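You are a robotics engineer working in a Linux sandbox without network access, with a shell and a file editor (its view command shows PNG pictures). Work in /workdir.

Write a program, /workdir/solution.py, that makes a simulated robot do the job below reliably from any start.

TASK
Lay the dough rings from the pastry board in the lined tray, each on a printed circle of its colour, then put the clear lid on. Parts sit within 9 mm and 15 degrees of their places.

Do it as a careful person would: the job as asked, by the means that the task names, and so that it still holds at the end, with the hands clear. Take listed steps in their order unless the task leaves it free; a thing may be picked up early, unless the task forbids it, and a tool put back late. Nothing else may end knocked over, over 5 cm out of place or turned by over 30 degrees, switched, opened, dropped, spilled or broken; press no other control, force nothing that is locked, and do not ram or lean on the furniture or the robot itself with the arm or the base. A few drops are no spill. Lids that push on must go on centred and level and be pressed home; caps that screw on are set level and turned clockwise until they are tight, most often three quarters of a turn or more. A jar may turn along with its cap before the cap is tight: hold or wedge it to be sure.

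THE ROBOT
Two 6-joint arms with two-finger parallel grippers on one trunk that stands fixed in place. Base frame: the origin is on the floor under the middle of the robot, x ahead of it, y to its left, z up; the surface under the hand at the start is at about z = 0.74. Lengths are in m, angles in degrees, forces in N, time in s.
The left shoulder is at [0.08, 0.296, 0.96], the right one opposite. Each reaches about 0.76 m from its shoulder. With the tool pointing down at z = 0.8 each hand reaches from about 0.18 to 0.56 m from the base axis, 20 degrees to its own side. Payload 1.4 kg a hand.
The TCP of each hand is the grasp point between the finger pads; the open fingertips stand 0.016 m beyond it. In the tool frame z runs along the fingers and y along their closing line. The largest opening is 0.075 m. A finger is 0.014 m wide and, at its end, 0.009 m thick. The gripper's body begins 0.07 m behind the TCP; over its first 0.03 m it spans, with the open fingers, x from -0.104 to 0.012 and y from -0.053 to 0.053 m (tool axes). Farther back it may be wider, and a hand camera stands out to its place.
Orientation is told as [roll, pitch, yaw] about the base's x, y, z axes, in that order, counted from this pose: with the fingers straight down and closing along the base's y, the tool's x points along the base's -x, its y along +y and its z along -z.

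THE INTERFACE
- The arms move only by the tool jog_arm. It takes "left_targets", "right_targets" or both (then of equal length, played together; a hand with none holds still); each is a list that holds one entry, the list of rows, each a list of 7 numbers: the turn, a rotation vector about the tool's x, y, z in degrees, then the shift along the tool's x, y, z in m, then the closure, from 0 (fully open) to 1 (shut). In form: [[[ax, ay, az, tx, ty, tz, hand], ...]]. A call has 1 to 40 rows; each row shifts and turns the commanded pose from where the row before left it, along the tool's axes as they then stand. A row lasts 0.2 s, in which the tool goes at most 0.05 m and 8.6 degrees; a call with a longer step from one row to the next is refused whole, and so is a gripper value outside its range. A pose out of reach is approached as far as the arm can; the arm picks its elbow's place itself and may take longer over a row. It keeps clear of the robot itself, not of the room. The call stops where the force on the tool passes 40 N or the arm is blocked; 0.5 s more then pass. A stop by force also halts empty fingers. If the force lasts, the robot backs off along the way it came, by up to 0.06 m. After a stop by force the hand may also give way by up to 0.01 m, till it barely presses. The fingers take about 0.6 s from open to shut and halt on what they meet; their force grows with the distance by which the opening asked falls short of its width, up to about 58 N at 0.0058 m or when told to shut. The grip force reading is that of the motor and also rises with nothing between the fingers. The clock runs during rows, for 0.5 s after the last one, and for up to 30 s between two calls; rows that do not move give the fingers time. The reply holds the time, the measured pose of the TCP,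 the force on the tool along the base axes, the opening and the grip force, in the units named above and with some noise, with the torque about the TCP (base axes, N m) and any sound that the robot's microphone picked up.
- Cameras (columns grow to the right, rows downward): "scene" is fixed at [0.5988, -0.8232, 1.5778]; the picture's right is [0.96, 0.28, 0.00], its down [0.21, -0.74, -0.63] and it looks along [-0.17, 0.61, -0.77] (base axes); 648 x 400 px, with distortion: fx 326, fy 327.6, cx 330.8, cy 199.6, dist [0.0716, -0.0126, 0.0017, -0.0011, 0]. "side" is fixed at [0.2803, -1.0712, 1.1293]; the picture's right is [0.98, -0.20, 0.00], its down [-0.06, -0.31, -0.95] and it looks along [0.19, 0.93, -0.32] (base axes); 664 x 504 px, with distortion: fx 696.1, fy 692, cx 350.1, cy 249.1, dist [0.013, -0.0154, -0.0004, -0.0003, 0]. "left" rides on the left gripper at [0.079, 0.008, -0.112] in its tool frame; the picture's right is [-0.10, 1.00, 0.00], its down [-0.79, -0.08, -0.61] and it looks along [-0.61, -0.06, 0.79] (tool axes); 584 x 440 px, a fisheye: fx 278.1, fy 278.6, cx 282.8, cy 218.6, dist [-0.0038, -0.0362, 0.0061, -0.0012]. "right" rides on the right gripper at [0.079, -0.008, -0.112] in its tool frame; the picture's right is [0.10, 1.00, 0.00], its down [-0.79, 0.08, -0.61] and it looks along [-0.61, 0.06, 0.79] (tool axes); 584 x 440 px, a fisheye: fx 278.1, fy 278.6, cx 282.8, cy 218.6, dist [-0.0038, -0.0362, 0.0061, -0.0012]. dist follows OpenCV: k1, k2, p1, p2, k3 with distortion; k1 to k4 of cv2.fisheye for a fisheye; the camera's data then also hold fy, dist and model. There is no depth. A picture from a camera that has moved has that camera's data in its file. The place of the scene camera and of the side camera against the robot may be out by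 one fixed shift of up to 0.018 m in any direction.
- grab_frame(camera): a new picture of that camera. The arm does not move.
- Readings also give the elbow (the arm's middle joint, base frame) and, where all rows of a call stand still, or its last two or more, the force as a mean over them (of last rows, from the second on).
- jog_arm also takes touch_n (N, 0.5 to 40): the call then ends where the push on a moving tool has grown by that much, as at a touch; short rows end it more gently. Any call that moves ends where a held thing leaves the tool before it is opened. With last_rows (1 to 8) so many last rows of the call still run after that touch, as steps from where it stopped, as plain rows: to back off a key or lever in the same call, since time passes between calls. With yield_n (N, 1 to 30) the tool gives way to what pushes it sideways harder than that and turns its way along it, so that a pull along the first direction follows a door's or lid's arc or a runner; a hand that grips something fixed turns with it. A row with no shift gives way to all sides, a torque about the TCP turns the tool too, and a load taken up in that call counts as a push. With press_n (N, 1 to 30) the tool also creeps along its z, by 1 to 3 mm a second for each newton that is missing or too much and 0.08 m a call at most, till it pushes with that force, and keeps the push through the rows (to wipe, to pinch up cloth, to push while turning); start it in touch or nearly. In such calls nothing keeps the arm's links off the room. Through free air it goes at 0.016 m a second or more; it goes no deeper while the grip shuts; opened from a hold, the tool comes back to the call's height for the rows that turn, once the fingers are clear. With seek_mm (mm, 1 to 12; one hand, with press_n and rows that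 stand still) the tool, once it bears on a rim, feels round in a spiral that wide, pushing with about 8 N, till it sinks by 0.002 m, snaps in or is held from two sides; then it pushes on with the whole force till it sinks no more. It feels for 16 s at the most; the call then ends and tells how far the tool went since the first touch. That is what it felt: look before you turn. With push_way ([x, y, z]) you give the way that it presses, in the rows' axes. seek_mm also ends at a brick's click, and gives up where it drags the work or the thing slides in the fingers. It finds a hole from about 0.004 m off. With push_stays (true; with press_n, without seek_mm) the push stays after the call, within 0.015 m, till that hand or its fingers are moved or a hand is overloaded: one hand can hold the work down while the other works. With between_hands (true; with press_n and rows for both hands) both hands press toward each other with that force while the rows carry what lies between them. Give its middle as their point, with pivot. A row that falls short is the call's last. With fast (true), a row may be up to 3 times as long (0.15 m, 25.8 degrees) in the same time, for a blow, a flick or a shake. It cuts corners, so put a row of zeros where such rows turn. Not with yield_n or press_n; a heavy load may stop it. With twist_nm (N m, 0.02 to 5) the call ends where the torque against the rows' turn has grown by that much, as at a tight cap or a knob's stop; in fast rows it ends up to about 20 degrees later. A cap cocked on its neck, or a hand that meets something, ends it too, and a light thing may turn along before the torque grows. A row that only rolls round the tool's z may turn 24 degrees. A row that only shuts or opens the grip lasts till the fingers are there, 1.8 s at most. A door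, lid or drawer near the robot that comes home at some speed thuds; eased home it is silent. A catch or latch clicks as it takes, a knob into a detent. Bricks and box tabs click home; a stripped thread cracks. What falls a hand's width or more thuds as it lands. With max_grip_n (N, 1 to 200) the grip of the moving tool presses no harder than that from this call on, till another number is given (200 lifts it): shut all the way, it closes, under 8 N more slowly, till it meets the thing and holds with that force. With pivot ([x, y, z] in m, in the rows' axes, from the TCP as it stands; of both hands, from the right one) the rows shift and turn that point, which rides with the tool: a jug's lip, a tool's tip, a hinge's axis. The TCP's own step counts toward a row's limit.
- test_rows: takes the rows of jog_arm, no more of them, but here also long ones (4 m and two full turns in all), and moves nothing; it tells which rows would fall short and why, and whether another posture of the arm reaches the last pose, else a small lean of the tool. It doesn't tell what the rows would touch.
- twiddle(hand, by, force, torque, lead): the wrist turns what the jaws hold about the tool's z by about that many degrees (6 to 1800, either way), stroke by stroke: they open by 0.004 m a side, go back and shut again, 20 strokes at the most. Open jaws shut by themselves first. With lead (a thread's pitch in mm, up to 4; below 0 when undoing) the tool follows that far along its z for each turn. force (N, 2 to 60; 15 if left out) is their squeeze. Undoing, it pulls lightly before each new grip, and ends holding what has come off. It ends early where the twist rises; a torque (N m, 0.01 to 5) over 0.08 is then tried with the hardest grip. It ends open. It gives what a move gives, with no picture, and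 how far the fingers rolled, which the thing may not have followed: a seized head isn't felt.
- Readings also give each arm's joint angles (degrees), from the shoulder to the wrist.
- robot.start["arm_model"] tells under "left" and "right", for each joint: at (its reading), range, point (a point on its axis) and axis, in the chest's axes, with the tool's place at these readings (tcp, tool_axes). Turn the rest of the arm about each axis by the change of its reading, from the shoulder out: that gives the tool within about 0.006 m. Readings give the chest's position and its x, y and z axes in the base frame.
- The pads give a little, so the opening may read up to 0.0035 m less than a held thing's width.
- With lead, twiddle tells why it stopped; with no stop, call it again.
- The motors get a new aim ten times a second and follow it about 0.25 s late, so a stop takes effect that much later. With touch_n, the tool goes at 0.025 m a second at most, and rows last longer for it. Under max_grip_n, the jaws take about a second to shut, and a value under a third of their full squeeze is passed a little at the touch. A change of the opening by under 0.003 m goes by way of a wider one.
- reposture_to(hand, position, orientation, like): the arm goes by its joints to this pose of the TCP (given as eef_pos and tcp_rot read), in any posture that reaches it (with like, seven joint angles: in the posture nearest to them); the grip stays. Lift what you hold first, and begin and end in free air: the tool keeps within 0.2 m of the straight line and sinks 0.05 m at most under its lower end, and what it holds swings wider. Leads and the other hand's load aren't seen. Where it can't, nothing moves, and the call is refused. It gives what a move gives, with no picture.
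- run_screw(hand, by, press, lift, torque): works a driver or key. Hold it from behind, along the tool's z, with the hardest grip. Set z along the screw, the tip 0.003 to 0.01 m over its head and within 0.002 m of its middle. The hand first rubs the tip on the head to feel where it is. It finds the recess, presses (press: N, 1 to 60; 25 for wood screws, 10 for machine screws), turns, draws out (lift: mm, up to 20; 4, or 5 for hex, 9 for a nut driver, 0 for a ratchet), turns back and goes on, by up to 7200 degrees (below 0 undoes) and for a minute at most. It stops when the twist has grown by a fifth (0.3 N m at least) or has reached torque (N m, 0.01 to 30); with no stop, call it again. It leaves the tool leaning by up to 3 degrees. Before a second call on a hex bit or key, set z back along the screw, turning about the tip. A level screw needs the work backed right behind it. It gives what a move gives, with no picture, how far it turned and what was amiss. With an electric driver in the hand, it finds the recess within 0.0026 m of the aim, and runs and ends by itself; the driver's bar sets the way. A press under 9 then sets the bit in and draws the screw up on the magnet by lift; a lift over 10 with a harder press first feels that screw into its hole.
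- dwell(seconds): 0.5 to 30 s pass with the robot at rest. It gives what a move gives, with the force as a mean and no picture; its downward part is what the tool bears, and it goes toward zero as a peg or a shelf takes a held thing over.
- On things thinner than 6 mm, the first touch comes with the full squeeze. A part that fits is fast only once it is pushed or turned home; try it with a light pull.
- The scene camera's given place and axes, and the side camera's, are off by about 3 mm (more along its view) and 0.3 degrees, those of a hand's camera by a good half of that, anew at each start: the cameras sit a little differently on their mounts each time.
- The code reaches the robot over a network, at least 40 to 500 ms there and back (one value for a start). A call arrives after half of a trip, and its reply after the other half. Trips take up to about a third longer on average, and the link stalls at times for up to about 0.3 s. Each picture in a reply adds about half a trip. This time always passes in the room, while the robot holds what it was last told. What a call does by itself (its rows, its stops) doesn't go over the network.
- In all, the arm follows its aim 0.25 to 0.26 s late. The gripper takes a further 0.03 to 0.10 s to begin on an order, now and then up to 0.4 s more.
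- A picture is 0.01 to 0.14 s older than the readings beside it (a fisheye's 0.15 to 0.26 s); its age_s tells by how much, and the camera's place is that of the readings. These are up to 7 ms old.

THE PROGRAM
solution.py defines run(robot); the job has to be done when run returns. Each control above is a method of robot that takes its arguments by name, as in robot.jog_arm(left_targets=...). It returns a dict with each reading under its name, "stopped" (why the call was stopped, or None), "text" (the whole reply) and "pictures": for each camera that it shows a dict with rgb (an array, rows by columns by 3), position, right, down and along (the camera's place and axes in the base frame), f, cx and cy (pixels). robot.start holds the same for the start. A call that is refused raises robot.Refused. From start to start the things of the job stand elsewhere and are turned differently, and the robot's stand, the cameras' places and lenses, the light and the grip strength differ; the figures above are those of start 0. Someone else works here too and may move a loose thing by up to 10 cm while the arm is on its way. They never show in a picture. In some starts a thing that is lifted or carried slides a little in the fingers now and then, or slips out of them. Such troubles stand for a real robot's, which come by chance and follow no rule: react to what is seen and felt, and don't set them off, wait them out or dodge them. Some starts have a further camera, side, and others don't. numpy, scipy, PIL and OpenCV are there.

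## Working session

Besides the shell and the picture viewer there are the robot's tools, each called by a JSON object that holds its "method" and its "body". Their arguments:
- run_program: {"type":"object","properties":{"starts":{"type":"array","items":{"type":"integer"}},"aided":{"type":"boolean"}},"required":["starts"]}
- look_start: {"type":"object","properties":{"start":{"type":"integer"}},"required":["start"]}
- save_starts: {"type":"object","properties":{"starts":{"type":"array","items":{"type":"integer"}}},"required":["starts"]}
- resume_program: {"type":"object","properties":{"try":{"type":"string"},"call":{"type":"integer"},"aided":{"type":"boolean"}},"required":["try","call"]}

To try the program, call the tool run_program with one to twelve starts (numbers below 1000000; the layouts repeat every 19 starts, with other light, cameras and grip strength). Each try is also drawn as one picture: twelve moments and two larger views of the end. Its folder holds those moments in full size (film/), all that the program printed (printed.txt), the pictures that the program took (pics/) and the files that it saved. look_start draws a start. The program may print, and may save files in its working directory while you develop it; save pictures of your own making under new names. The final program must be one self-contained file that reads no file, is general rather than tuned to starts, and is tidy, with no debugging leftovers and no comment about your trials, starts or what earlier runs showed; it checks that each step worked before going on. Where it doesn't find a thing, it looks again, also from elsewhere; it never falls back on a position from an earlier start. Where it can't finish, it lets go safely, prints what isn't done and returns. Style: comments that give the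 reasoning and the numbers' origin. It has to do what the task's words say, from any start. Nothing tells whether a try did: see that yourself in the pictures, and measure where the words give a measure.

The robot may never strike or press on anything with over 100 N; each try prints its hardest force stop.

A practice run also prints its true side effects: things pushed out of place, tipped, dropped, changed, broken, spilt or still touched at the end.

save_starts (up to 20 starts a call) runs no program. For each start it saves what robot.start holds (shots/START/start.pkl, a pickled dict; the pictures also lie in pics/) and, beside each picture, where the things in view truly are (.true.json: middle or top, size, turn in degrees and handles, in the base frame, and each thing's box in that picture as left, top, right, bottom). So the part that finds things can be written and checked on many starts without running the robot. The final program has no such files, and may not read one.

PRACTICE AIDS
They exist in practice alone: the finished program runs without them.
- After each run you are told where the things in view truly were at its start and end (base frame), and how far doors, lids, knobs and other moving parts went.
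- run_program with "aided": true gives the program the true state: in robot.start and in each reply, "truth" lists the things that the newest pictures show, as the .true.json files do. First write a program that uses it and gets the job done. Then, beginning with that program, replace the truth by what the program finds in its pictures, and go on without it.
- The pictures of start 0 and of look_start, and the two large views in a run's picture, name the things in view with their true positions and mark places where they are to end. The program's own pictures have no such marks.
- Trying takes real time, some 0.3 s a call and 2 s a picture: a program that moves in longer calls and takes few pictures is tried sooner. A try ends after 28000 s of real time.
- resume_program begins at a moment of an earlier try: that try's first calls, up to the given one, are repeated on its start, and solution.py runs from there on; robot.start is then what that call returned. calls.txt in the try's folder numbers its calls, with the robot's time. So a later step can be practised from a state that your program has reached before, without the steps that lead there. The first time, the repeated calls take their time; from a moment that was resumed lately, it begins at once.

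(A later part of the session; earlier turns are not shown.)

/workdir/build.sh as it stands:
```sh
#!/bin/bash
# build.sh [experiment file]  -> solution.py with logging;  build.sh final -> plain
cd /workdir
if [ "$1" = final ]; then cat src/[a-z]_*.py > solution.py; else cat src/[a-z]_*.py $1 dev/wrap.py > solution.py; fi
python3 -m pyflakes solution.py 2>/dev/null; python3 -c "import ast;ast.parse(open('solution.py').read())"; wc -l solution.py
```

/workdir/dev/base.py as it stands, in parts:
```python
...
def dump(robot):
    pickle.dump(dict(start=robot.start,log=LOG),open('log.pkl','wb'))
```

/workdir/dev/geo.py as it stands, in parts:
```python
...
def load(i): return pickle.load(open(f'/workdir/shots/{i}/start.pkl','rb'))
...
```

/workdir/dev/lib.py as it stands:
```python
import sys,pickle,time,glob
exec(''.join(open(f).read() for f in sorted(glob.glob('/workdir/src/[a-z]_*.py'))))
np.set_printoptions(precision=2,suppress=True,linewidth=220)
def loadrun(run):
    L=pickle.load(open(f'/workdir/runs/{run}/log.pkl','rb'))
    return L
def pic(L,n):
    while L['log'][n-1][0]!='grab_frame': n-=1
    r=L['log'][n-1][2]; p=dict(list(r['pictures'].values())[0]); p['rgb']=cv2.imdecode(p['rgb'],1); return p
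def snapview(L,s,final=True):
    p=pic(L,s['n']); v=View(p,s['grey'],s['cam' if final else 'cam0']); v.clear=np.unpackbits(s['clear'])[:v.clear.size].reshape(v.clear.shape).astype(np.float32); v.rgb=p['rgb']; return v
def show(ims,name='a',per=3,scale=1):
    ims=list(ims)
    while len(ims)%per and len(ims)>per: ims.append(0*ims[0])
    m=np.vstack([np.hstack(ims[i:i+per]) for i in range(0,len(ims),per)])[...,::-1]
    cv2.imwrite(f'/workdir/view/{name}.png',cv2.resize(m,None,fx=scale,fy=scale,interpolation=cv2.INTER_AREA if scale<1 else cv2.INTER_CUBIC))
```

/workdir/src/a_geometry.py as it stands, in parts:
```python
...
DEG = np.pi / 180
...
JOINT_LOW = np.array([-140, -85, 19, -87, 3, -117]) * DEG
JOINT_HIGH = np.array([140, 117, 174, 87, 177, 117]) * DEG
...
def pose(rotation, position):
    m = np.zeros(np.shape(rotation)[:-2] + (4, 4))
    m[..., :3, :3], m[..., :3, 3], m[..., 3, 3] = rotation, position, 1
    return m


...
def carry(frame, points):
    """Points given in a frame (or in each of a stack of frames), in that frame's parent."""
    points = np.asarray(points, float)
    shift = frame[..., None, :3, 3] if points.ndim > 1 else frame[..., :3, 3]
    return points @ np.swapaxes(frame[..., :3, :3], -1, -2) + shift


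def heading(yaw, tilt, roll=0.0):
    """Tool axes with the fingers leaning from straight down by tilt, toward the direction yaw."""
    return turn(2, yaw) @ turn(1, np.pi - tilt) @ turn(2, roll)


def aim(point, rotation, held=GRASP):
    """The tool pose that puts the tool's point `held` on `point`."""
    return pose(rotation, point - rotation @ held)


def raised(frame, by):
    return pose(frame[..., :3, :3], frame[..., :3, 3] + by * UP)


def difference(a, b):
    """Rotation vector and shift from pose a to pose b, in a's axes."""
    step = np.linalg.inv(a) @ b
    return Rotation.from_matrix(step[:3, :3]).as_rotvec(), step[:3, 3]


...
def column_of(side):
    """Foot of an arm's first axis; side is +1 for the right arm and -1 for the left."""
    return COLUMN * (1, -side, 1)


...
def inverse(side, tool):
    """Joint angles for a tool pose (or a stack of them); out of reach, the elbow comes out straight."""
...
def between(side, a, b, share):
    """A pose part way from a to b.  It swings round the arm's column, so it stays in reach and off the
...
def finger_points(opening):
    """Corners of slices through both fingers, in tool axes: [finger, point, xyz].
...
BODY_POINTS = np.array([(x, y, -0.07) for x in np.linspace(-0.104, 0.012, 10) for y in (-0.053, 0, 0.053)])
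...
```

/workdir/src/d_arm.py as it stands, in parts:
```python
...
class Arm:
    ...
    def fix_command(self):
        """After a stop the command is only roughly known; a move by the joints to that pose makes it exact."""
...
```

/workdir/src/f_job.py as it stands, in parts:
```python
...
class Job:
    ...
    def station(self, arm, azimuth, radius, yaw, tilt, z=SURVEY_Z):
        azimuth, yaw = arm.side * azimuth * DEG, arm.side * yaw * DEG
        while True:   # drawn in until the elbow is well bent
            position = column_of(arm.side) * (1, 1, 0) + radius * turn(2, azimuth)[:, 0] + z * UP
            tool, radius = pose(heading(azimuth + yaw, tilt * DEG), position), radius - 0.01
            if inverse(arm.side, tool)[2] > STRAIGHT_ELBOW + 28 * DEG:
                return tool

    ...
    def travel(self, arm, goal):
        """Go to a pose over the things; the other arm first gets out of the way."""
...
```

View /workdir/view/a.png

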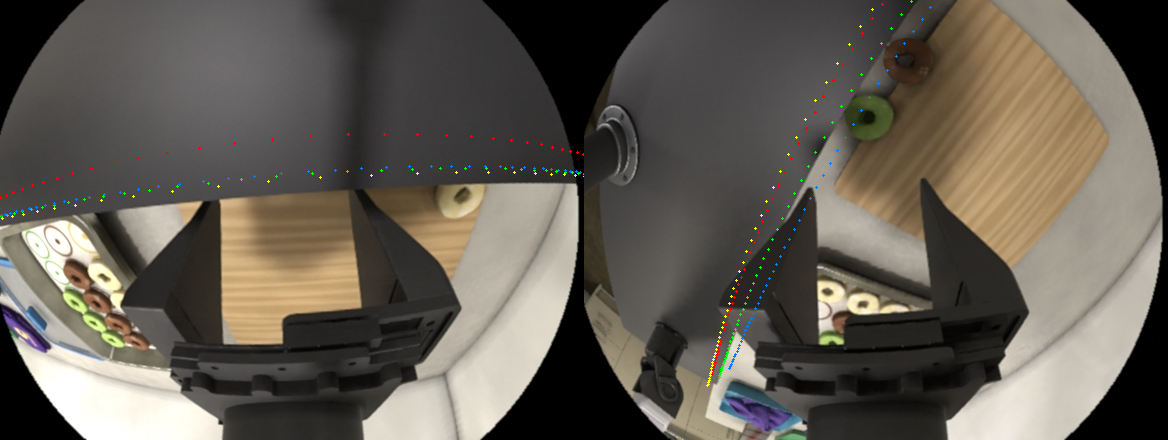

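```bash
cd /workdir; cat > dev/e5.py <<'E'

def run(robot):
    job=Job(robot); out=[]; rng=np.random.default_rng(int(robot.start['left_eef_pos'][0]*1e4))
    for arm in job.arms[::-1]:
        job.travel(arm,job.station(arm,30,.30,0,0,.97)); arm.fix_command()
        for k in range(330):
            p=np.array([rng.uniform(.17,.27),rng.uniform(-.05,.42) if arm.side<0 else rng.uniform(-.3,.2),.755])
            az=np.arctan2(*(p-column_of(arm.side))[1::-1]); yaw=az+rng.uniform(-95,95)*DEG; tilt=rng.uniform(-35,46)*DEG
            T=aim(p,heading(yaw,tilt)); q=inverse(arm.side,T)
            if (np.minimum(q-JOINT_LOW,JOINT_HIGH-q)<2*DEG).any(): continue
            far=pose(T[:3,:3],T[:3,3]+(.12,0,.06)); qf=inverse(arm.side,far)
            if (np.minimum(qf-JOINT_LOW,JOINT_HIGH-qf)<1*DEG).any(): far=raised(T,.16)
            poses=[between(arm.side,arm.command,far,s) for s in np.linspace(0,1,7)]+[pose(T[:3,:3],far[:3,3]+(T[:3,3]-far[:3,3])*s) for s in np.linspace(0,1,31)[1:]]
            rows=[[*map(float,a/DEG),*map(float,b),0.] for a,b in (difference(x,y) for x,y in zip(poses,poses[1:]))]
            try: r=robot._r.test_rows(**{arm.hand+'_targets':[rows]})
            except robot.Refused as e: out.append((arm.side,np.array(poses[1:]),'REF '+str(e))); continue
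            out.append((arm.side,np.array(poses[1:]),r['text']))
    pickle.dump(out,open('probe.pkl','wb')); print(len(out)); print(next(o[2] for o in out if 'body' in o[2])[:700]); ROB.truth=None
E
./build.sh dev/e5.py
```

```text
1855 solution.py
```

{"method": "run_program", "body": {"starts": [17,14], "aided": true}}

```text
start 17: the program ran to its end; ended at 164 s after 611 calls; force stops 0; side effects: none; picture: runs/017_start17/film.png
truly, at the start (base frame, m): lined tray middle [0.385, -0.182, 0.761], turned -85.0 degrees; plain dough ring middle [0.237, 0.273, 0.757], turned 90.0 degrees; plain dough ring middle [0.29, 0.035, 0.757], turned 177.0 degrees; plain dough ring middle [0.357, 0.401, 0.748], turned 62.0 degrees; plain dough ring middle [0.265, 0.375, 0.748], turned -16.0 degrees; plain dough ring middle [0.453, 0.129, 0.757], turned -52.0 degrees; cocoa dough ring middle [0.308, 0.273, 0.757], turned -2.0 degrees; cocoa dough ring middle [0.381, 0.056, 0.757], turned 107.0 degrees; cocoa dough ring middle [0.189, 0.191, 0.755], turned -91.0 degrees; cocoa dough ring middle [0.309, 0.128, 0.757], turned 132.0 degrees; cocoa dough ring middle [0.46, 0.322, 0.755], turned 86.0 degrees; pandan dough ring middle [0.189, 0.116, 0.755], turned 128.0 degrees; pandan dough ring middle [0.669, 0.044, 0.748], turned 13.0 degrees; pandan dough ring middle [0.421, 0.238, 0.757], turned 33.0 degrees; pandan dough ring middle [0.309, 0.201, 0.757], turned 65.0 degrees; pandan dough ring middle [0.381, 0.129, 0.757], turned 40.0 degrees
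truly, at the end (base frame, m): lined tray middle [0.385, -0.182, 0.761], turned -85.0 degrees; plain dough ring middle [0.237, 0.273, 0.757], turned 90.0 degrees; plain dough ring middle [0.29, 0.035, 0.757], turned 177.0 degrees; plain dough ring middle [0.357, 0.401, 0.748], turned 62.0 degrees; plain dough ring middle [0.265, 0.375, 0.748], turned -16.0 degrees; plain dough ring middle [0.453, 0.129, 0.757], turned -52.0 degrees; cocoa dough ring middle [0.308, 0.273, 0.757], turned -2.0 degrees; cocoa dough ring middle [0.381, 0.056, 0.757], turned 107.0 degrees; cocoa dough ring middle [0.189, 0.191, 0.755], turned -91.0 degrees; cocoa dough ring middle [0.309, 0.128, 0.757], turned 132.0 degrees; cocoa dough ring middle [0.46, 0.322, 0.755], turned 86.0 degrees; pandan dough ring middle [0.189, 0.116, 0.755], turned 128.0 degrees; pandan dough ring middle [0.669, 0.044, 0.748], turned 13.0 degrees; pandan dough ring middle [0.421, 0.238, 0.757], turned 33.0 degrees; pandan dough ring middle [0.309, 0.201, 0.757], turned 65.0 degrees; pandan dough ring middle [0.381, 0.129, 0.757], turned 40.0 degrees
603
left hand would fall short: row 14, 15, 16, 17, 18, 19, 20, 21, 22, 23, 24, 25, 26, 27, 28, 29, 30, 31, 32, 33, 34, 35, 36 (row 14: the arm would meet the robot's body; short by 0.005 m and 0.0 degrees; no clear posture reaches the last pose from here)

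start 14: the program ran to its end; ended at 143 s after 599 calls; force stops 0; side effects: none; picture: runs/017_start14/film.png
truly, at the start (base frame, m): lined tray middle [0.443, -0.196, 0.761], turned -89.0 degrees; plain dough ring middle [0.271, 0.336, 0.748], turned -13.0 degrees; plain dough ring middle [0.359, 0.007, 0.757], turned -161.0 degrees; plain dough ring middle [0.431, 0.151, 0.757], turned -27.0 degrees; plain dough ring middle [0.229, 0.126, 0.753], turned -6.0 degrees; plain dough ring middle [0.556, 0.31, 0.748], turned 80.0 degrees; cocoa dough ring middle [0.358, 0.223, 0.757], turned -2.0 degrees; cocoa dough ring middle [0.431, 0.006, 0.757], turned 107.0 degrees; cocoa dough ring middle [0.529, 0.047, 0.757], turned 62.0 degrees; cocoa dough ring middle [0.359, 0.078, 0.757], turned 132.0 degrees; cocoa dough ring middle [0.504, 0.223, 0.757], turned 174.0 degrees; pandan dough ring middle [0.287, 0.007, 0.757], turned -69.0 degrees; pandan dough ring middle [0.431, 0.223, 0.757], turned -94.0 degrees; pandan dough ring middle [0.503, 0.151, 0.757], turned -119.0 degrees; pandan dough ring middle [0.38, 0.351, 0.748], turned -42.0 degrees; pandan dough ring middle [0.705, 0.049, 0.748], turned -50.0 degrees
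truly, at the end (base frame, m): lined tray middle [0.443, -0.196, 0.761], turned -89.0 degrees; plain dough ring middle [0.271, 0.336, 0.748], turned -13.0 degrees; plain dough ring middle [0.359, 0.007, 0.757], turned -161.0 degrees; plain dough ring middle [0.431, 0.151, 0.757], turned -27.0 degrees; plain dough ring middle [0.229, 0.126, 0.753], turned -6.0 degrees; plain dough ring middle [0.556, 0.31, 0.748], turned 80.0 degrees; cocoa dough ring middle [0.358, 0.223, 0.757], turned -2.0 degrees; cocoa dough ring middle [0.431, 0.006, 0.757], turned 107.0 degrees; cocoa dough ring middle [0.529, 0.047, 0.757], turned 62.0 degrees; cocoa dough ring middle [0.359, 0.078, 0.757], turned 132.0 degrees; cocoa dough ring middle [0.504, 0.223, 0.757], turned 174.0 degrees; pandan dough ring middle [0.287, 0.007, 0.757], turned -69.0 degrees; pandan dough ring middle [0.431, 0.223, 0.757], turned -94.0 degrees; pandan dough ring middle [0.503, 0.151, 0.757], turned -119.0 degrees; pandan dough ring middle [0.38, 0.351, 0.748], turned -42.0 degrees; pandan dough ring middle [0.705, 0.049, 0.748], turned -50.0 degrees
591
left hand would fall short: row 8, 9, 10, 11, 12, 13, 14, 15, 16, 17, 18, 19, 20, 21, 22, 23, 24, 25, 26, 27, 28, 29, 30, 31, 32, 33, 34, 35, 36 (row 8: the arm would meet the robot's body; short by 0.006 m and 0.0 degrees; no clear posture reaches the last pose from here)
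```

```bash
cd /workdir/dev; cat > an8.py <<'E'
from lib import *
import re,collections
D=[o for r in ('017_start17','017_start14') for o in pickle.load(open(f'/workdir/runs/{r}/probe.pkl','rb'))]
st=pickle.load(open('/workdir/shots/17/start.pkl','rb'))
kinds=collections.Counter(); OK=[];BAD=[]
for side,P,t in D:
    m=re.search(r'\(row (\d+): (.*?); short',t)
    kinds[m[2] if m else t[:50]]+=1
    if not m:
        if not t.startswith('REF'): OK.append((side,P[-1]))
    elif 'body' in m[2] and int(m[1])>7: k=int(m[1])-1; BAD.append((side,P[k-1],P[k]))
print(kinds,len(OK),len(BAD))
pickle.dump((OK,BAD),open('/tmp/probe.pkl','wb'))
def room(P,X=.168,Z=.857,Z0=.7):
    d=np.stack([P[...,0]-X,np.maximum(P[...,2]-Z,Z0-P[...,2])],-1); return np.linalg.norm(np.maximum(d,0),axis=-1)+np.minimum(d.max(-1),0)
if __name__=='__main__':
  for side,a,b in BAD[:45]:
    cam=np.array([.079,-.008*side,-.112]); Rm=b[:3,:3]
    print(side,(b[:3,3]*1000).round(),round(np.arctan2(-Rm[0,1],Rm[1,1])/DEG),round(np.arctan2(-Rm[2,0],-Rm[2,2])/DEG),'fing %.0f body %.0f cam %.0f'%tuple(1000*room(carry(b,p)).min() for p in (finger_points(.075).reshape(-1,3),BODY_POINTS,cam[None])),(carry(b,cam)*1000).round())
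E
python3 an8.py
```

```text
Counter({"the arm would meet the robot's body": 704, 'every row is in reach': 423, 'joint 4 at its end (1 is at the shoulder)': 67}) 423 693
-1 [316.  61. 806.] 13 42 fing 84 body 82 cam 16 [184.  40. 836.]
-1 [196.  37. 766.] 17 8 fing -7 body -9 cam 8 [103.  17. 865.]
-1 [226. 178. 774.] -89 36 fing -3 body 4 cam 63 [231. 308. 819.]
-1 [278. 249. 811.] 37 32 fing 41 body 41 cam 8 [173. 179. 863.]
-1 [205. 349. 780.] 45 -5 fing -6 body -5 cam 41 [150. 305. 898.]
-1 [210.   7. 770.] -37 6 fing -6 body -5 cam 15 [142.  68. 872.]
-1 [266. 216. 764.] -12 10 fing 68 body 64 cam 6 [173. 243. 861.]
-1 [227. 355. 762.] 96 42 fing 1 body 7 cam 66 [234. 221. 792.]
-1 [228. -39. 763.] -69 22 fing -8 body -3 cam 27 [195.  72. 837.]
-1 [207.  67. 774.] 14 13 fing 3 body 0 cam 9 [107.  50. 866.]
-1 [274.  -4. 808.] -134 -3 fing -6 body 15 cam 176 [330.  42. 925.]
-1 [287.  19. 779.] -138 -31 fing -13 body -9 cam 145 [300.  20. 915.]
-1 [233. 284. 780.] -31 15 fing 13 body 12 cam 9 [146. 345. 866.]
-1 [302. 166. 803.] -19 33 fing 73 body 71 cam 17 [185. 216. 852.]
-1 [276. -13. 779.] -43 45 fing 27 body 29 cam 14 [182.  85. 803.]
-1 [205. 176. 864.] -132 30 fing -3 body 68 cam 142 [294. 264. 922.]
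-1 [281. 245. 777.] -26 20 fing 60 body 59 cam 16 [184. 301. 857.]
-1 [225. 373. 768.] 81 13 fing -5 body 1 cam 33 [201. 274. 860.]
-1 [239. 244. 794.] -99 -1 fing 0 body 6 cam 104 [259. 319. 907.]
-1 [226.  69. 763.] -92 26 fing -2 body 5 cam 70 [238. 190. 828.]
-1 [199. 368. 772.] 28 5 fing -8 body -9 cam 20 [118. 333. 877.]
-1 [251. -38. 772.] -107 -16 fing -8 body -1 cam 113 [272.   4. 901.]
-1 [228. -11. 775.] -96 28 fing 3 body 7 cam 80 [248. 110. 837.]
-1 [274. 134. 792.] -128 -8 fing -10 body -5 cam 161 [319. 179. 913.]
-1 [270. 331. 801.] -44 45 fing 21 body 23 cam 10 [178. 430. 824.]
-1 [258. 193. 784.] -115 3 fing -3 body 2 cam 137 [300. 267. 892.]
-1 [226. 296. 784.] 84 2 fing -3 body 4 cam 56 [210. 215. 894.]
-1 [257.  31. 778.] -126 15 fing -5 body 13 cam 158 [325. 112. 865.]
-1 [225. 305. 779.] -89 -20 fing -3 body 4 cam 84 [232. 341. 912.]
-1 [274. 115. 767.] 49 31 fing 34 body 36 cam 18 [186.  26. 823.]
-1 [216.  89. 786.] -55 -1 fing -1 body -1 cam 43 [178. 156. 899.]
-1 [259.  33. 782.] -114 -3 fing -7 body -0 cam 134 [296.  96. 899.]
-1 [296.  79. 798.] 36 38 fing 53 body 54 cam 18 [186.   7. 837.]
-1 [203. 407. 766.] -31 6 fing -8 body -9 cam 13 [130. 460. 870.]
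-1 [244. 402. 765.] 115 28 fing 0 body 14 cam 120 [288. 287. 827.]
-1 [211.  38. 776.] -47 0 fing -6 body -5 cam 31 [163. 102. 888.]
-1 [220. -43. 784.] -143 42 fing 9 body 30 cam 164 [332.  32. 813.]
-1 [251. 103. 778.] -43 18 fing 21 body 22 cam 8 [176. 184. 859.]
-1 [308.  18. 810.] 23 37 fing 72 body 71 cam 17 [185. -26. 851.]
-1 [314. -30. 806.] -12 42 fing 82 body 80 cam 17 [185.   6. 836.]
-1 [287. 277. 784.] 44 42 fing 40 body 42 cam 17 [185. 190. 814.]
-1 [217. 201. 783.] -74 -27 fing -1 body 4 cam 80 [219. 222. 919.]
-1 [252. 219. 776.] -109 -8 fing -8 body -2 cam 119 [280. 277. 897.]
-1 [242. 351. 763.] 62 20 fing 7 body 11 cam 13 [181. 256. 842.]
-1 [216. 372. 762.] 71 -35 fing -1 body 7 cam 58 [208. 373. 899.]
```

```bash
cd /workdir && wc -l src/*.py && cat build.sh && cat /tmp/ed.py && cat src/a_geometry.py
```

```text
  187 src/a_geometry.py
  293 src/b_vision.py
  377 src/c_belief.py
  200 src/d_arm.py
  127 src/e_planner.py
  558 src/f_job.py
 1742 total
#!/bin/bash
# build.sh [experiment file]  -> solution.py with logging;  build.sh final -> plain
cd /workdir
if [ "$1" = final ]; then cat src/[a-z]_*.py > solution.py; else cat src/[a-z]_*.py $1 dev/wrap.py > solution.py; fi
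python3 -m pyflakes solution.py 2>/dev/null; python3 -c "import ast;ast.parse(open('solution.py').read())"; wc -l solution.py
def sub(f,old,new,n=1):
    f='/workdir/'+f; s=open(f).read()
    assert s.count(old)>=1,('missing',old[:60]); assert n!=1 or s.count(old)==1,('many',old[:60])
    open(f,'w').write(s.replace(old,new))
def cut(f,a,b,new):
    f='/workdir/'+f; s=open(f).read(); i=s.index(a); j=s.index(b,i) if b else len(s)
    open(f,'w').write(s[:i]+new+s[j:])
"""Lay the dough rings on the printed circles of their colour, then put the lid on the tray.

The arms are soft and their readings are off by some degrees, while the rings must go
between neighbours with a few millimetres to spare.  So the program
  * keeps one Kalman filter over each arm's errors and the places of tray and rings, fed by
    the hand cameras (Belief),
  * leads every joint by its friction lag and trims the last millimetres (Arm),
  * picks hand, yaw and tilt of each grasp for reach and clearance (Planner), and
  * always works from what it last saw, so a moved or lost ring is just another ring to lay (Job).
Lengths are in m and angles in radians, unless a name or comment says otherwise.
"""
import itertools
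from functools import partial

import cv2
import numpy as np
from scipy.spatial.transform import Rotation

DEG = np.pi / 180
UP = np.array([0.0, 0.0, 1.0])

# The arm's links and ranges, from robot.start["arm_model"] (its third joint is fixed and left out).
COLUMN = np.array([0.06, 0.30, 0.96])   # where the left arm's first axis stands; the right is mirrored
SHOULDER, UPPER_ARM, FOREARM, WRIST = 0.02, 0.264, 0.2522, 0.074
STRAIGHT_ELBOW = 13.76 * DEG
TCP_FROM_WRIST = np.array([0.044, 0.0, 0.1664])
JOINT_LOW = np.array([-140, -85, 19, -87, 3, -117]) * DEG
JOINT_HIGH = np.array([140, 117, 174, 87, 177, 117]) * DEG

# The things' sizes, measured in the pictures.
TABLE_Z, BOARD_Z, TRAY_FLOOR_Z, TRAY_TOP_Z = 0.740, 0.749, 0.744, 0.782
RING_CORE, TUBE_WIDTH, TUBE_HEIGHT = 0.017, 0.0083, 0.0078   # a torus: its middle line and the tube's half axes
RING_RADIUS = RING_CORE + TUBE_WIDTH
CIRCLE_RADIUS = 0.026
TRAY_HALF = np.array([0.179, 0.1285])
TRAY_WALL = 0.034                        # from the outer rim in to the flat floor
CELLS = np.array([(column, row) for row in (-1, 0, 1) for column in range(-2, 3)], float)
CELL_PITCH = np.array([0.0587, 0.0643])
LID_HALF, LID_CORNER, LID_RIM = np.array([0.1793, 0.129]), 0.034, 0.0125
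LID_LIP = 0.0095                         # from the underside of its lips up to the middle of its rim
HANDLE_HALF, HANDLE_TOP = np.array([0.0342, 0.0096]), 0.0245
COLOURS = ("plain", "cocoa", "pandan")

# The fingertips end 0.016 beyond the TCP; 7 mm short of that, the pads meet a lying ring at its waist.
FINGERTIP, GRASP = 0.016 * UP, 0.009 * UP
FULL_OPENING = 0.075


# ---------------------------------------------------------------- geometry

def unit(v):
    return v / (np.linalg.norm(v, axis=-1, keepdims=True) + 1e-12)


def ramp(x, zero, one):
    return np.clip((x - zero) / (one - zero), 0, 1)


def turn(axis, angle):
    """Rotation matrices about base axis 0, 1 or 2."""
    i, j = (axis + 1) % 3, (axis + 2) % 3
    m = np.zeros(np.shape(angle) + (3, 3))
    m[..., axis, axis] = 1
    m[..., i, i] = m[..., j, j] = np.cos(angle)
    m[..., j, i] = np.sin(angle)
    m[..., i, j] = -m[..., j, i]
    return m


def pose(rotation, position):
    m = np.zeros(np.shape(rotation)[:-2] + (4, 4))
    m[..., :3, :3], m[..., :3, 3], m[..., 3, 3] = rotation, position, 1
    return m


def small_pose(six):
    """A pose from a shift and a rotation vector."""
    return pose(Rotation.from_rotvec(six[3:]).as_matrix(), six[:3])


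def carry(frame, points):
    """Points given in a frame (or in each of a stack of frames), in that frame's parent."""
    points = np.asarray(points, float)
    shift = frame[..., None, :3, 3] if points.ndim > 1 else frame[..., :3, 3]
    return points @ np.swapaxes(frame[..., :3, :3], -1, -2) + shift


def heading(yaw, tilt, roll=0.0):
    """Tool axes with the fingers leaning from straight down by tilt, toward the direction yaw."""
    return turn(2, yaw) @ turn(1, np.pi - tilt) @ turn(2, roll)


def aim(point, rotation, held=GRASP):
    """The tool pose that puts the tool's point `held` on `point`."""
    return pose(rotation, point - rotation @ held)


def raised(frame, by):
    return pose(frame[..., :3, :3], frame[..., :3, 3] + by * UP)


def difference(a, b):
    """Rotation vector and shift from pose a to pose b, in a's axes."""
    step = np.linalg.inv(a) @ b
    return Rotation.from_matrix(step[:3, :3]).as_rotvec(), step[:3, 3]


def box_distance(points, box):
    """Signed distance in plan from a rectangle (middle, yaw, half sides)."""
    middle, yaw, half = box
    out = np.abs((points[..., :2] - middle) @ turn(2, yaw)[:2, :2]) - half
    return np.linalg.norm(np.maximum(out, 0), axis=-1) + np.minimum(out.max(-1), 0)


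def column_of(side):
    """Foot of an arm's first axis; side is +1 for the right arm and -1 for the left."""
    return COLUMN * (1, -side, 1)


def forward(side, q):
    """Tool pose at joint angles q, and a point on each joint's axis with its direction."""
    plane = turn(2, side * q[0])
    shoulder = column_of(side) + SHOULDER * plane[:, 0]
    elbow = shoulder + UPPER_ARM * (plane @ turn(1, q[1]))[:, 2]
    wrist = elbow + FOREARM * (plane @ turn(1, q[1] + q[2] - STRAIGHT_ELBOW))[:, 2]
    hand = plane @ turn(1, q[1] + q[2] + q[3])
    flange = wrist + WRIST * hand[:, 2]
    tool = hand @ turn(0, side * (q[4] - np.pi / 2)) @ turn(2, side * q[5])
    points = np.array([column_of(side), shoulder, elbow, wrist, flange, flange])
    axes = np.array([side * UP, *[plane[:, 1]] * 3, side * hand[:, 0], side * tool[:, 2]])
    return pose(tool, flange + tool @ TCP_FROM_WRIST), points, axes


def inverse(side, tool):
    """Joint angles for a tool pose (or a stack of them); out of reach, the elbow comes out straight."""
    flange = carry(tool, -TCP_FROM_WRIST) - column_of(side)
    azimuth = np.arctan2(flange[..., 1], flange[..., 0])
    m = turn(2, -azimuth) @ tool[..., :3, :3]
    pitch = np.arctan2(m[..., 0, 2], m[..., 2, 2]) % (2 * np.pi)
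    out = np.hypot(flange[..., 0], flange[..., 1]) - SHOULDER - WRIST * np.sin(pitch)
    up = flange[..., 2] - WRIST * np.cos(pitch)
    bend = np.arccos(np.clip((out**2 + up**2 - UPPER_ARM**2 - FOREARM**2) / (2 * UPPER_ARM * FOREARM), -1, 1))
    shoulder = np.arctan2(out, up) - np.arctan2(FOREARM * np.sin(bend), UPPER_ARM + FOREARM * np.cos(bend))
    elbow = bend + STRAIGHT_ELBOW
    return np.stack([side * azimuth, shoulder, elbow, pitch - shoulder - elbow,
                     np.pi / 2 - side * np.arcsin(m[..., 1, 2]), side * np.arctan2(m[..., 1, 0], m[..., 1, 1])], -1)


def joints_near(side, tool, q):
    """Joint angles for a read pose, close to q: near a straight elbow the pose alone tells them badly."""
    for _ in range(2):
        now, points, axes = forward(side, q)
        rotation, shift = (now[:3, :3] @ v for v in difference(now, tool))
        # Weights: the pose is read to 0.04 degrees and 0.15 mm, q is good to 0.3 degrees.
        slopes = np.c_[axes / (0.04 * DEG), np.cross(axes, now[:3, 3] - points) / 0.00015]
        miss = np.r_[rotation / (0.04 * DEG), shift / 0.00015]
        q = q + np.linalg.solve(slopes @ slopes.T + np.eye(6) / (0.3 * DEG) ** 2, slopes @ miss)
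    return q


def between(side, a, b, share):
    """A pose part way from a to b.  It swings round the arm's column, so it stays in reach and off the
    trunk, and it turns the way that the joints do, which is not always the shorter way."""
    ends = [complex(*(t[:2, 3] - column_of(side)[:2])) for t in (a, b)]
    radius = abs(ends[0]) + share * (abs(ends[1]) - abs(ends[0]))
    azimuth = np.angle(ends[0]) + share * np.angle(ends[1] / ends[0])
    position = column_of(side) + radius * turn(2, azimuth)[:, 0]
    position[2] = a[2, 3] + share * (b[2, 3] - a[2, 3])
    return pose(forward(side, (1 - share) * inverse(side, a) + share * inverse(side, b))[0][:3, :3], position)


def finger_points(opening):
    """Corners of slices through both fingers, in tool axes: [finger, point, xyz].

    A finger is 14 by 9 mm at its end; the edge away from the camera flares by 42 degrees, up to the body.
    """
    slices = [(x, opening / 2 + y, 0.016 - back)
              for back in (0, 0.008, 0.016, 0.03, 0.045, 0.065, 0.086)
              for x in np.linspace(0.007, -min(0.007 + 0.9 * back + 3 * max(back - 0.045, 0), 0.104), 3)
              for y in (0, 0.009 + 0.22 * max(back - 0.025, 0))]
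    return np.array([slices, np.multiply(slices, (1, -1, 1))])


# The gripper's body as the task gives it, and the camera: a cube of about 26 mm round its lens.
BODY_POINTS = np.array([(x, y, -0.07) for x in np.linspace(-0.104, 0.012, 10) for y in (-0.053, 0, 0.053)])
CAMERA_CUBE = np.array(list(itertools.product((-0.013, 0.013), repeat=3)))
```

```bash
cd /workdir && cat src/b_vision.py
```

```text
# ---------------------------------------------------------------- pictures

AROUND = np.linspace(0, 2 * np.pi, 48, endpoint=False)
SPOKES = np.stack([np.cos(AROUND), np.sin(AROUND), 0 * AROUND], -1)


def grey_of(rgb):
    """A camera's colour cast: the commonest (log R/G, log B/G) in a wide view, which is the grey table and wall."""
    pixels = rgb[::3, ::3].reshape(-1, 3).astype(float)
    pixels = pixels[(pixels.min(1) > 50) & (pixels.max(1) < 240)]
    if len(pixels) < 100:
        return np.zeros(2)
    chroma = np.log(pixels[:, [0, 2]] / pixels[:, [1]])
    mode = np.median(chroma, 0)
    for radius in (0.15, 0.1, 0.06, 0.06):
        distance = np.linalg.norm(chroma - mode, axis=1)
        mode = np.median(chroma[distance <= max(radius, distance.min())], 0)
    return mode


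def robust_solve(rows, misses, usable, scale, stiffness):
    """Least squares that sheds misses well over `scale`; `stiffness` holds each unknown near zero."""
    weights = usable.astype(float)
    for width in (4, 3, 2, 1, 1, 1):
        weighted = rows * weights[:, None]
        solution = np.linalg.solve(weighted.T @ rows + np.diag(stiffness), weighted.T @ misses)
        left = misses - rows @ solution
        weights = usable / (1 + (left / (width * scale)) ** 2) ** 2
    return solution, usable & (np.abs(left) < 1.5 * scale)


def peak_offsets(profiles, steps):
    """Where along each profile its highest value lies, refined by a parabola."""
    top = profiles[:, 1:-1].argmax(1) + 1
    before, at, after = (profiles[np.arange(len(top)), top + k] for k in (-1, 0, 1))
    refine = np.clip((before - after) / (2 * (before - 2 * at + after) - 1e-9), -1, 1)
    return steps[top] + refine * (steps[1] - steps[0])


def rounded_rectangle(half, corner, count):
    """Points round a rectangle with rounded corners, `count` on each side, and their outward normals."""
    points, normals = [], []
    for quarter in turn(2, np.arange(4) * np.pi / 2):
        inner = np.r_[np.abs(half @ quarter[:2, :2]) - corner, 0]
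        for along, angle in [(a, 0) for a in np.linspace(-1, 1, count)] + [(1, 30 * DEG), (1, 60 * DEG)]:
            normals.append(quarter @ turn(2, angle)[:, 0])
            points.append(quarter @ (inner * (1, along, 0)) + corner * normals[-1])
    return np.array(points), np.array(normals)


def lid_edges():
    """The edges of the lid's blue parts (rim outside and inside, handle) in its own axes:
    points, normals away from the blue, and the heights of each edge's foot and top."""
    parts = ((LID_HALF, LID_CORNER, 21, 1, -0.0007, 0.0007), (LID_HALF - LID_RIM, LID_CORNER - LID_RIM, 21, -1, -0.0007, 0.0007),
             (HANDLE_HALF, 0.004, 5, 1, 0.005, HANDLE_TOP))
    edges = []
    for half, corner, count, sign, foot, top in parts:
        points, normals = rounded_rectangle(half, corner, count)
        edges.append((points, sign * normals, np.tile((foot, top), (len(points), 1))))
    return [np.concatenate(column) for column in zip(*edges)]


class View:
    """One picture of a hand camera, with the camera's pose as far as it is known."""

    def __init__(self, picture, grey, camera):
        self.camera = camera
        self.focal = np.array([picture["f"], picture["fy"]])
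        self.centre = np.array([picture["cx"], picture["cy"]])
        self.distortion = np.asarray(picture["dist"], float)
        self.grey = np.float32(grey)
        self.rgb = cv2.GaussianBlur(picture["rgb"].astype(np.float32), (0, 0), 0.6) + 2
        self.tell_colours()
        # The fisheye's picture ends in a black rim at about 290 px from its middle.
        v, u = np.indices(self.blue.shape)
        self.clear = (np.hypot(u - self.centre[0], v - self.centre[1]) < 1.03 * self.focal[0]).astype(np.float32)

    def tell_colours(self):
        """Soft masks.  Log colour ratios do not change with shadow.  Against grey, (red, blue) is about
        (.05, -.20) on plain dough, (.33, -.26) on cocoa, (-.18, -.56) on pandan, (.16, -.25) on the
        board's wood and (-.5, .4) on the lid's rim."""
        self.log = np.log(self.rgb + 6)
        green = self.rgb[..., 1]
        red = np.log(self.rgb[..., 0] / green) - self.grey[0]
        blue = np.log(self.rgb[..., 2] / green) - self.grey[1]
        lit = ramp(green, 12, 26)
        plain = ramp(red, 0.15, 0.07) * ramp(red, -0.1, -0.03) * ramp(blue, -0.05, -0.13) * ramp(blue, -0.42, -0.32)
        # The blurred edges of yellow print have that hue too, but are thin; so have a ring's shadow
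        # and its mirror image in the tray's wall, but these are half as bright as the ring beside them.
        plain = cv2.morphologyEx(plain * ramp(green / np.percentile(green, 70), 0.35, 0.6), cv2.MORPH_OPEN, np.ones((3, 3)))
        brightest = cv2.dilate(green * ramp(plain, 0.2, 0.6), np.ones((31, 31))) + 1
        self.dough = [
            plain * ramp(green / brightest, 0.52, 0.7),
            ramp(red, 0.19, 0.29) * ramp(blue, -0.5, -0.42) * ramp(blue, 0.1, 0.0) * lit,
            ramp(red, -0.02, -0.13) * ramp(blue, -0.2, -0.4) * lit]
        self.wood = ramp(red, 0.06, 0.11) * ramp(blue, -0.1, -0.17)
        self.blue = ramp(blue - red, 0.25, 0.65) * ramp(blue, 0.05, 0.25) * ramp(red, 0, -0.2) * lit

    def see_through(self, lid):
        """Take off the haze of the lid's pane: a bluish 0.3 of the brightness that paper has under it."""
        outline = self.project(carry(lid, rounded_rectangle(LID_HALF - LID_RIM, LID_CORNER - LID_RIM, 21)[0]))
        pane = cv2.fillPoly(np.zeros_like(self.clear), [np.round(outline).astype(np.int32)], 1) * self.clear > 0
        if pane.any():
            tint = np.exp([self.grey[0] - 0.13, 0, self.grey[1] + 0.13])
            self.rgb[pane] = np.maximum(self.rgb[pane] - 0.3 * np.percentile(self.rgb[pane, 1], 75) * tint, 2)
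            self.clear[cv2.dilate(self.blue, np.ones((3, 3))) > 0.5] = 0
            self.tell_colours()

    @property
    def eye(self):
        return self.camera[:3, 3]

    def project(self, points):
        local = (points - self.eye) @ self.camera[:3, :3]
        off_axis = np.hypot(local[..., 0], local[..., 1]) + 1e-12
        angle = np.minimum(np.arctan2(off_axis, local[..., 2]), 1.5)
        bent = angle * np.polyval([*self.distortion[::-1], 1], angle**2)
        return local[..., :2] * (bent / off_axis)[..., None] * self.focal + self.centre

    def sample(self, image, points):
        pixels = self.project(points).astype(np.float32)
        return cv2.remap(np.asarray(image, np.float32), pixels[..., 0], pixels[..., 1], cv2.INTER_LINEAR)

    def hide(self, points):
        """Leave out the part of the picture that something with these corner points covers."""
        hull = cv2.convexHull(np.round(self.project(points)).astype(np.int32))
        cv2.fillConvexPoly(self.clear, hull, 0)
        cv2.polylines(self.clear, [hull], True, 0, 5)

    def slant(self, points):
        """Angle from the vertical under which the points are seen."""
        return np.arccos(unit(self.eye - points)[..., 2])

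    def on_level(self, point, z):
        """Where the line of sight through a point meets the height z."""
        return self.eye + (point - self.eye) * (z - self.eye[2]) / (point[2] - self.eye[2])

    def plan_grid(self, z, cell):
        """Points at height z over what the camera sees steeply enough."""
        extent = np.clip(1.8 * (self.eye[2] - z) + 0.04, 0.1, 0.6)
        reach = np.arange(-extent, extent, cell)
        return np.stack(np.broadcast_arrays(self.eye[0] + reach, self.eye[1] + reach[:, None], z), -1)

    def spots(self, images, z, bands, least):
        """Middles of round patterns in the plan view of each image at height z, as (image's index, point).

        bands lists the pattern as (inner radius, outer radius, weight of the mean over that band).
        """
        cell = 0.002
        grid = self.plan_grid(z, cell)
        clear = self.sample(self.clear, grid)
        radius = np.hypot(*np.mgrid[-18:19, -18:19]) * cell
        kernel = sum(weight * (band := (radius >= inner) & (radius < outer)) / band.sum() for inner, outer, weight in bands)
        found = []
        for index, image in enumerate(images):
            score = cv2.filter2D(self.sample(image, grid) * clear, -1, kernel)
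            peaks = (score >= cv2.dilate(score, np.ones((17, 17)))) & (score > least)
            found += [(index, point) for point in grid[peaks][np.argsort(-score[peaks])[:40]]]
        return found

    def ring_outline(self, middle, axis):
        """Points on the silhouette of a ring, and the silhouette's outward normals there."""
        sight = unit(middle - self.eye)
        across = unit(np.cross(sight, self.camera[:3, 1]))
        normals = SPOKES[:, :1] * across + SPOKES[:, 1:2] * np.cross(sight, across)
        for _ in range(3):
            along = (normals @ axis)[:, None]
            flat = normals - along * axis
            tube = np.sqrt(TUBE_WIDTH**2 * (1 - along**2) + (TUBE_HEIGHT * along) ** 2)
            points = middle + RING_CORE * unit(flat) + (TUBE_WIDTH**2 * flat + TUBE_HEIGHT**2 * along * axis) / tube
            rays = unit(points - self.eye)
            normals = unit(normals - (normals * rays).sum(1, keepdims=True) * rays)
        return points, normals

    def fit_ring(self, colour, middle, axis=UP):
        """Fit a ring's silhouette near `middle`.  Gives its middle (the range comes from its size)
        and the share of the outline that agrees, or None."""
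        steps = np.linspace(-0.006, 0.006, 31)
        for _ in range(3):
            points, normals = self.ring_outline(middle, axis)
            probes = points[:, None] + normals[:, None] * steps[:, None]
            dough = self.sample(self.dough[colour], probes)
            fall = cv2.GaussianBlur(-np.gradient(dough, axis=1), (9, 1), 1.5)
            usable = ((dough[:, :10].mean(1) > 0.4) & (dough[:, -6:].mean(1) < 0.35)
                      & (self.sample(self.clear, probes[:, 10:21]).min(1) > 0.5))
            if usable.sum() < 14:
                return None
            distance = np.linalg.norm(middle - self.eye)
            shift, agree = robust_solve(normals, peak_offsets(fall, steps), usable,
                                        0.0005 + 0.5 * distance / self.focal[0], np.full(3, 0.002))
            middle = middle + shift
        # An outline seen from one side only would trade place against size.
        if np.linalg.norm(SPOKES[agree].sum(0)) > 0.55 * agree.sum():
            return None
        return middle, agree.mean()

    def on_ring(self, image, middle):
        """The mean of an image over the top of a ring at this place."""
        return self.sample(image, (middle + RING_CORE * SPOKES)[None]).mean()

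    def lacks_ring(self, colour, middle):
        """Whether a ring at this place would be in the picture, and its colour isn't there."""
        return self.on_ring(self.clear, middle) > 0.8 and self.on_ring(self.dough[colour], middle) < 0.15

    def rings(self, expected):
        """All rings in view as (colour, middle, share of the outline seen); `expected` are further places to try."""
        bands = ((0.011, 0.023, 1), (0, 0.005, -0.3), (0.029, 0.036, -0.7))
        found = []
        for colour, seed in self.spots(self.dough, BOARD_Z + 0.004, bands, 0.3) + expected:
            limit = 80 * DEG if np.linalg.norm(seed - self.eye) < 0.25 else 68 * DEG
            if self.slant(seed) > limit or any(np.linalg.norm(self.on_level(f[1], seed[2]) - seed) < 0.02 for f in found):
                continue
            fit = self.fit_ring(colour, seed)
            if fit and fit[1] > 0.4 and 0.85 < np.linalg.norm(fit[0] - self.eye) / np.linalg.norm(seed - self.eye) < 1.2:
                found.append((colour, *fit))
        return found

    def fit_circle(self, middle):
        """Fit a printed circle near `middle`: its colour, middle and the share of its line seen, or None."""
        steps, radius = np.linspace(-0.004, 0.004, 33), CIRCLE_RADIUS
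        for _ in range(3):
            probes = middle + SPOKES[:, None] * (radius + steps[:, None])
            # All three inks are dark in blue, and the paper is bright.
            ink = cv2.GaussianBlur(-self.sample(self.log[..., 2], probes), (17, 1), 3)
            usable = ((ink.max(1) > ink[:, 0] + 0.08) & (ink.max(1) > ink[:, -1] + 0.04)
                      & (self.sample(self.clear, probes).min(1) > 0.5))
            if usable.sum() < 24:
                return None
            shift, agree = robust_solve(np.c_[SPOKES[:, :2], np.ones(len(SPOKES))], peak_offsets(ink, steps),
                                        usable, 0.0007, np.full(3, 0.01))
            middle, radius = middle + (*shift[:2], 0), radius + shift[2]
        if agree.mean() < 0.6 or abs(radius / CIRCLE_RADIUS - 1) > 0.12:
            return None
        line, paper = self.sample(self.log, middle + SPOKES[agree] * np.array([radius, 0.6 * radius])[:, None, None])
        red, green, blue = np.median(paper - line, 0)   # what the ink takes from the paper's light
        colour = 2 if red > green else 0 if green < 0.55 * blue else 1
        return (colour, middle, agree.mean()) if blue > 0.1 else None

    def circles(self, rings):
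        """All printed circles in view that no ring lies on."""
        lines = np.minimum(cv2.morphologyEx(self.log[..., 2], cv2.MORPH_BLACKHAT, np.ones((11, 11))), 0.3)
        covered = [self.on_level(middle, TRAY_FLOOR_Z + TUBE_HEIGHT) for _, middle, _ in rings]
        found = []
        for _, seed in self.spots([lines], TRAY_FLOOR_Z, ((0.024, 0.028, 1), (0.009, 0.02, -1)), 0.07):
            free = all(np.linalg.norm(seed - c) > 0.04 for c in covered)
            if free and self.slant(seed) < 62 * DEG and (fit := self.fit_circle(seed)):
                found.append(fit)
        return found

    def spot_lid(self, z):
        """The pose at which a lid at height z best covers the blue in the picture, or None."""
        cell = 0.004
        grid = self.plan_grid(z, cell)
        blue = self.sample(self.blue * self.clear, grid)
        around = np.stack(np.mgrid[-60:61, -60:61][::-1], -1) * cell
        best = 0.3, None
        for yaw in np.arange(-90, 90, 3) * DEG:
            edge = box_distance(around, (0, yaw, LID_HALF - LID_CORNER)) - LID_CORNER
            parts = ((np.abs(edge + LID_RIM / 2) < 0.005, 0.8), (box_distance(around, (0, yaw, HANDLE_HALF)) < 0, 0.2),
                     ((edge < -0.035) & (edge > -0.09), -1))
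            score = cv2.filter2D(blue, -1, sum(weight * part / part.sum() for part, weight in parts),
                                 borderType=cv2.BORDER_CONSTANT)
            if score.max() > best[0]:
                best = score.max(), pose(turn(2, yaw), grid.reshape(-1, 3)[score.argmax()])
        return best[1]

    def fit_lid(self, lid, doubt):
        """Fit the lid's edges near a pose that may be off by `doubt` (shift and turn, in the lid's axes).
        Gives the pose, or None if the edges in view don't agree with it."""
        points, normals, heights = lid_edges()
        guess = lid
        for span in (0.012, 0.009, 0.005, 0.004, 0.004):
            eye = carry(np.linalg.inv(lid), self.eye)
            # An edge that faces the camera shows its foot, one that faces away its top.
            at = points + np.where(((eye - points) * normals).sum(1) > 0, *heights.T)[:, None] * UP
            steps = np.linspace(-span, span, 41)
            probes = carry(lid, at[:, None] + normals[:, None] * steps[:, None])
            fall = cv2.GaussianBlur(-np.gradient(self.sample(self.blue, probes), axis=1), (9, 1), 1.5)
            in_view = self.sample(self.clear, probes).min(1) > 0.5
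            usable = in_view & (fall.max(1) > 0.06)
            # What an edge's picture measures is the shift across both the edge and the line of sight.
            across = unit(np.cross(np.cross(UP, normals), at - eye))
            misses = peak_offsets(fall, steps) * (across * normals).sum(1)
            rotation, shift = difference(guess, lid)
            rows, so_far = np.c_[across, np.cross(at, across)], np.r_[shift, rotation]
            # Neighbouring points err together, so each counts as no better than 2 mm against the doubt.
            step, agree = robust_solve(rows, misses + rows @ so_far, usable, 0.0004 + span / 8, (0.002 / np.array(doubt)) ** 2)
            lid = guess @ small_pose(step)
        if agree.sum() < max(40, 0.5 * in_view.sum()) or (np.abs(normals[agree, :2]) > 0.8).sum(0).min() < 4:
            return None
        return lid
```

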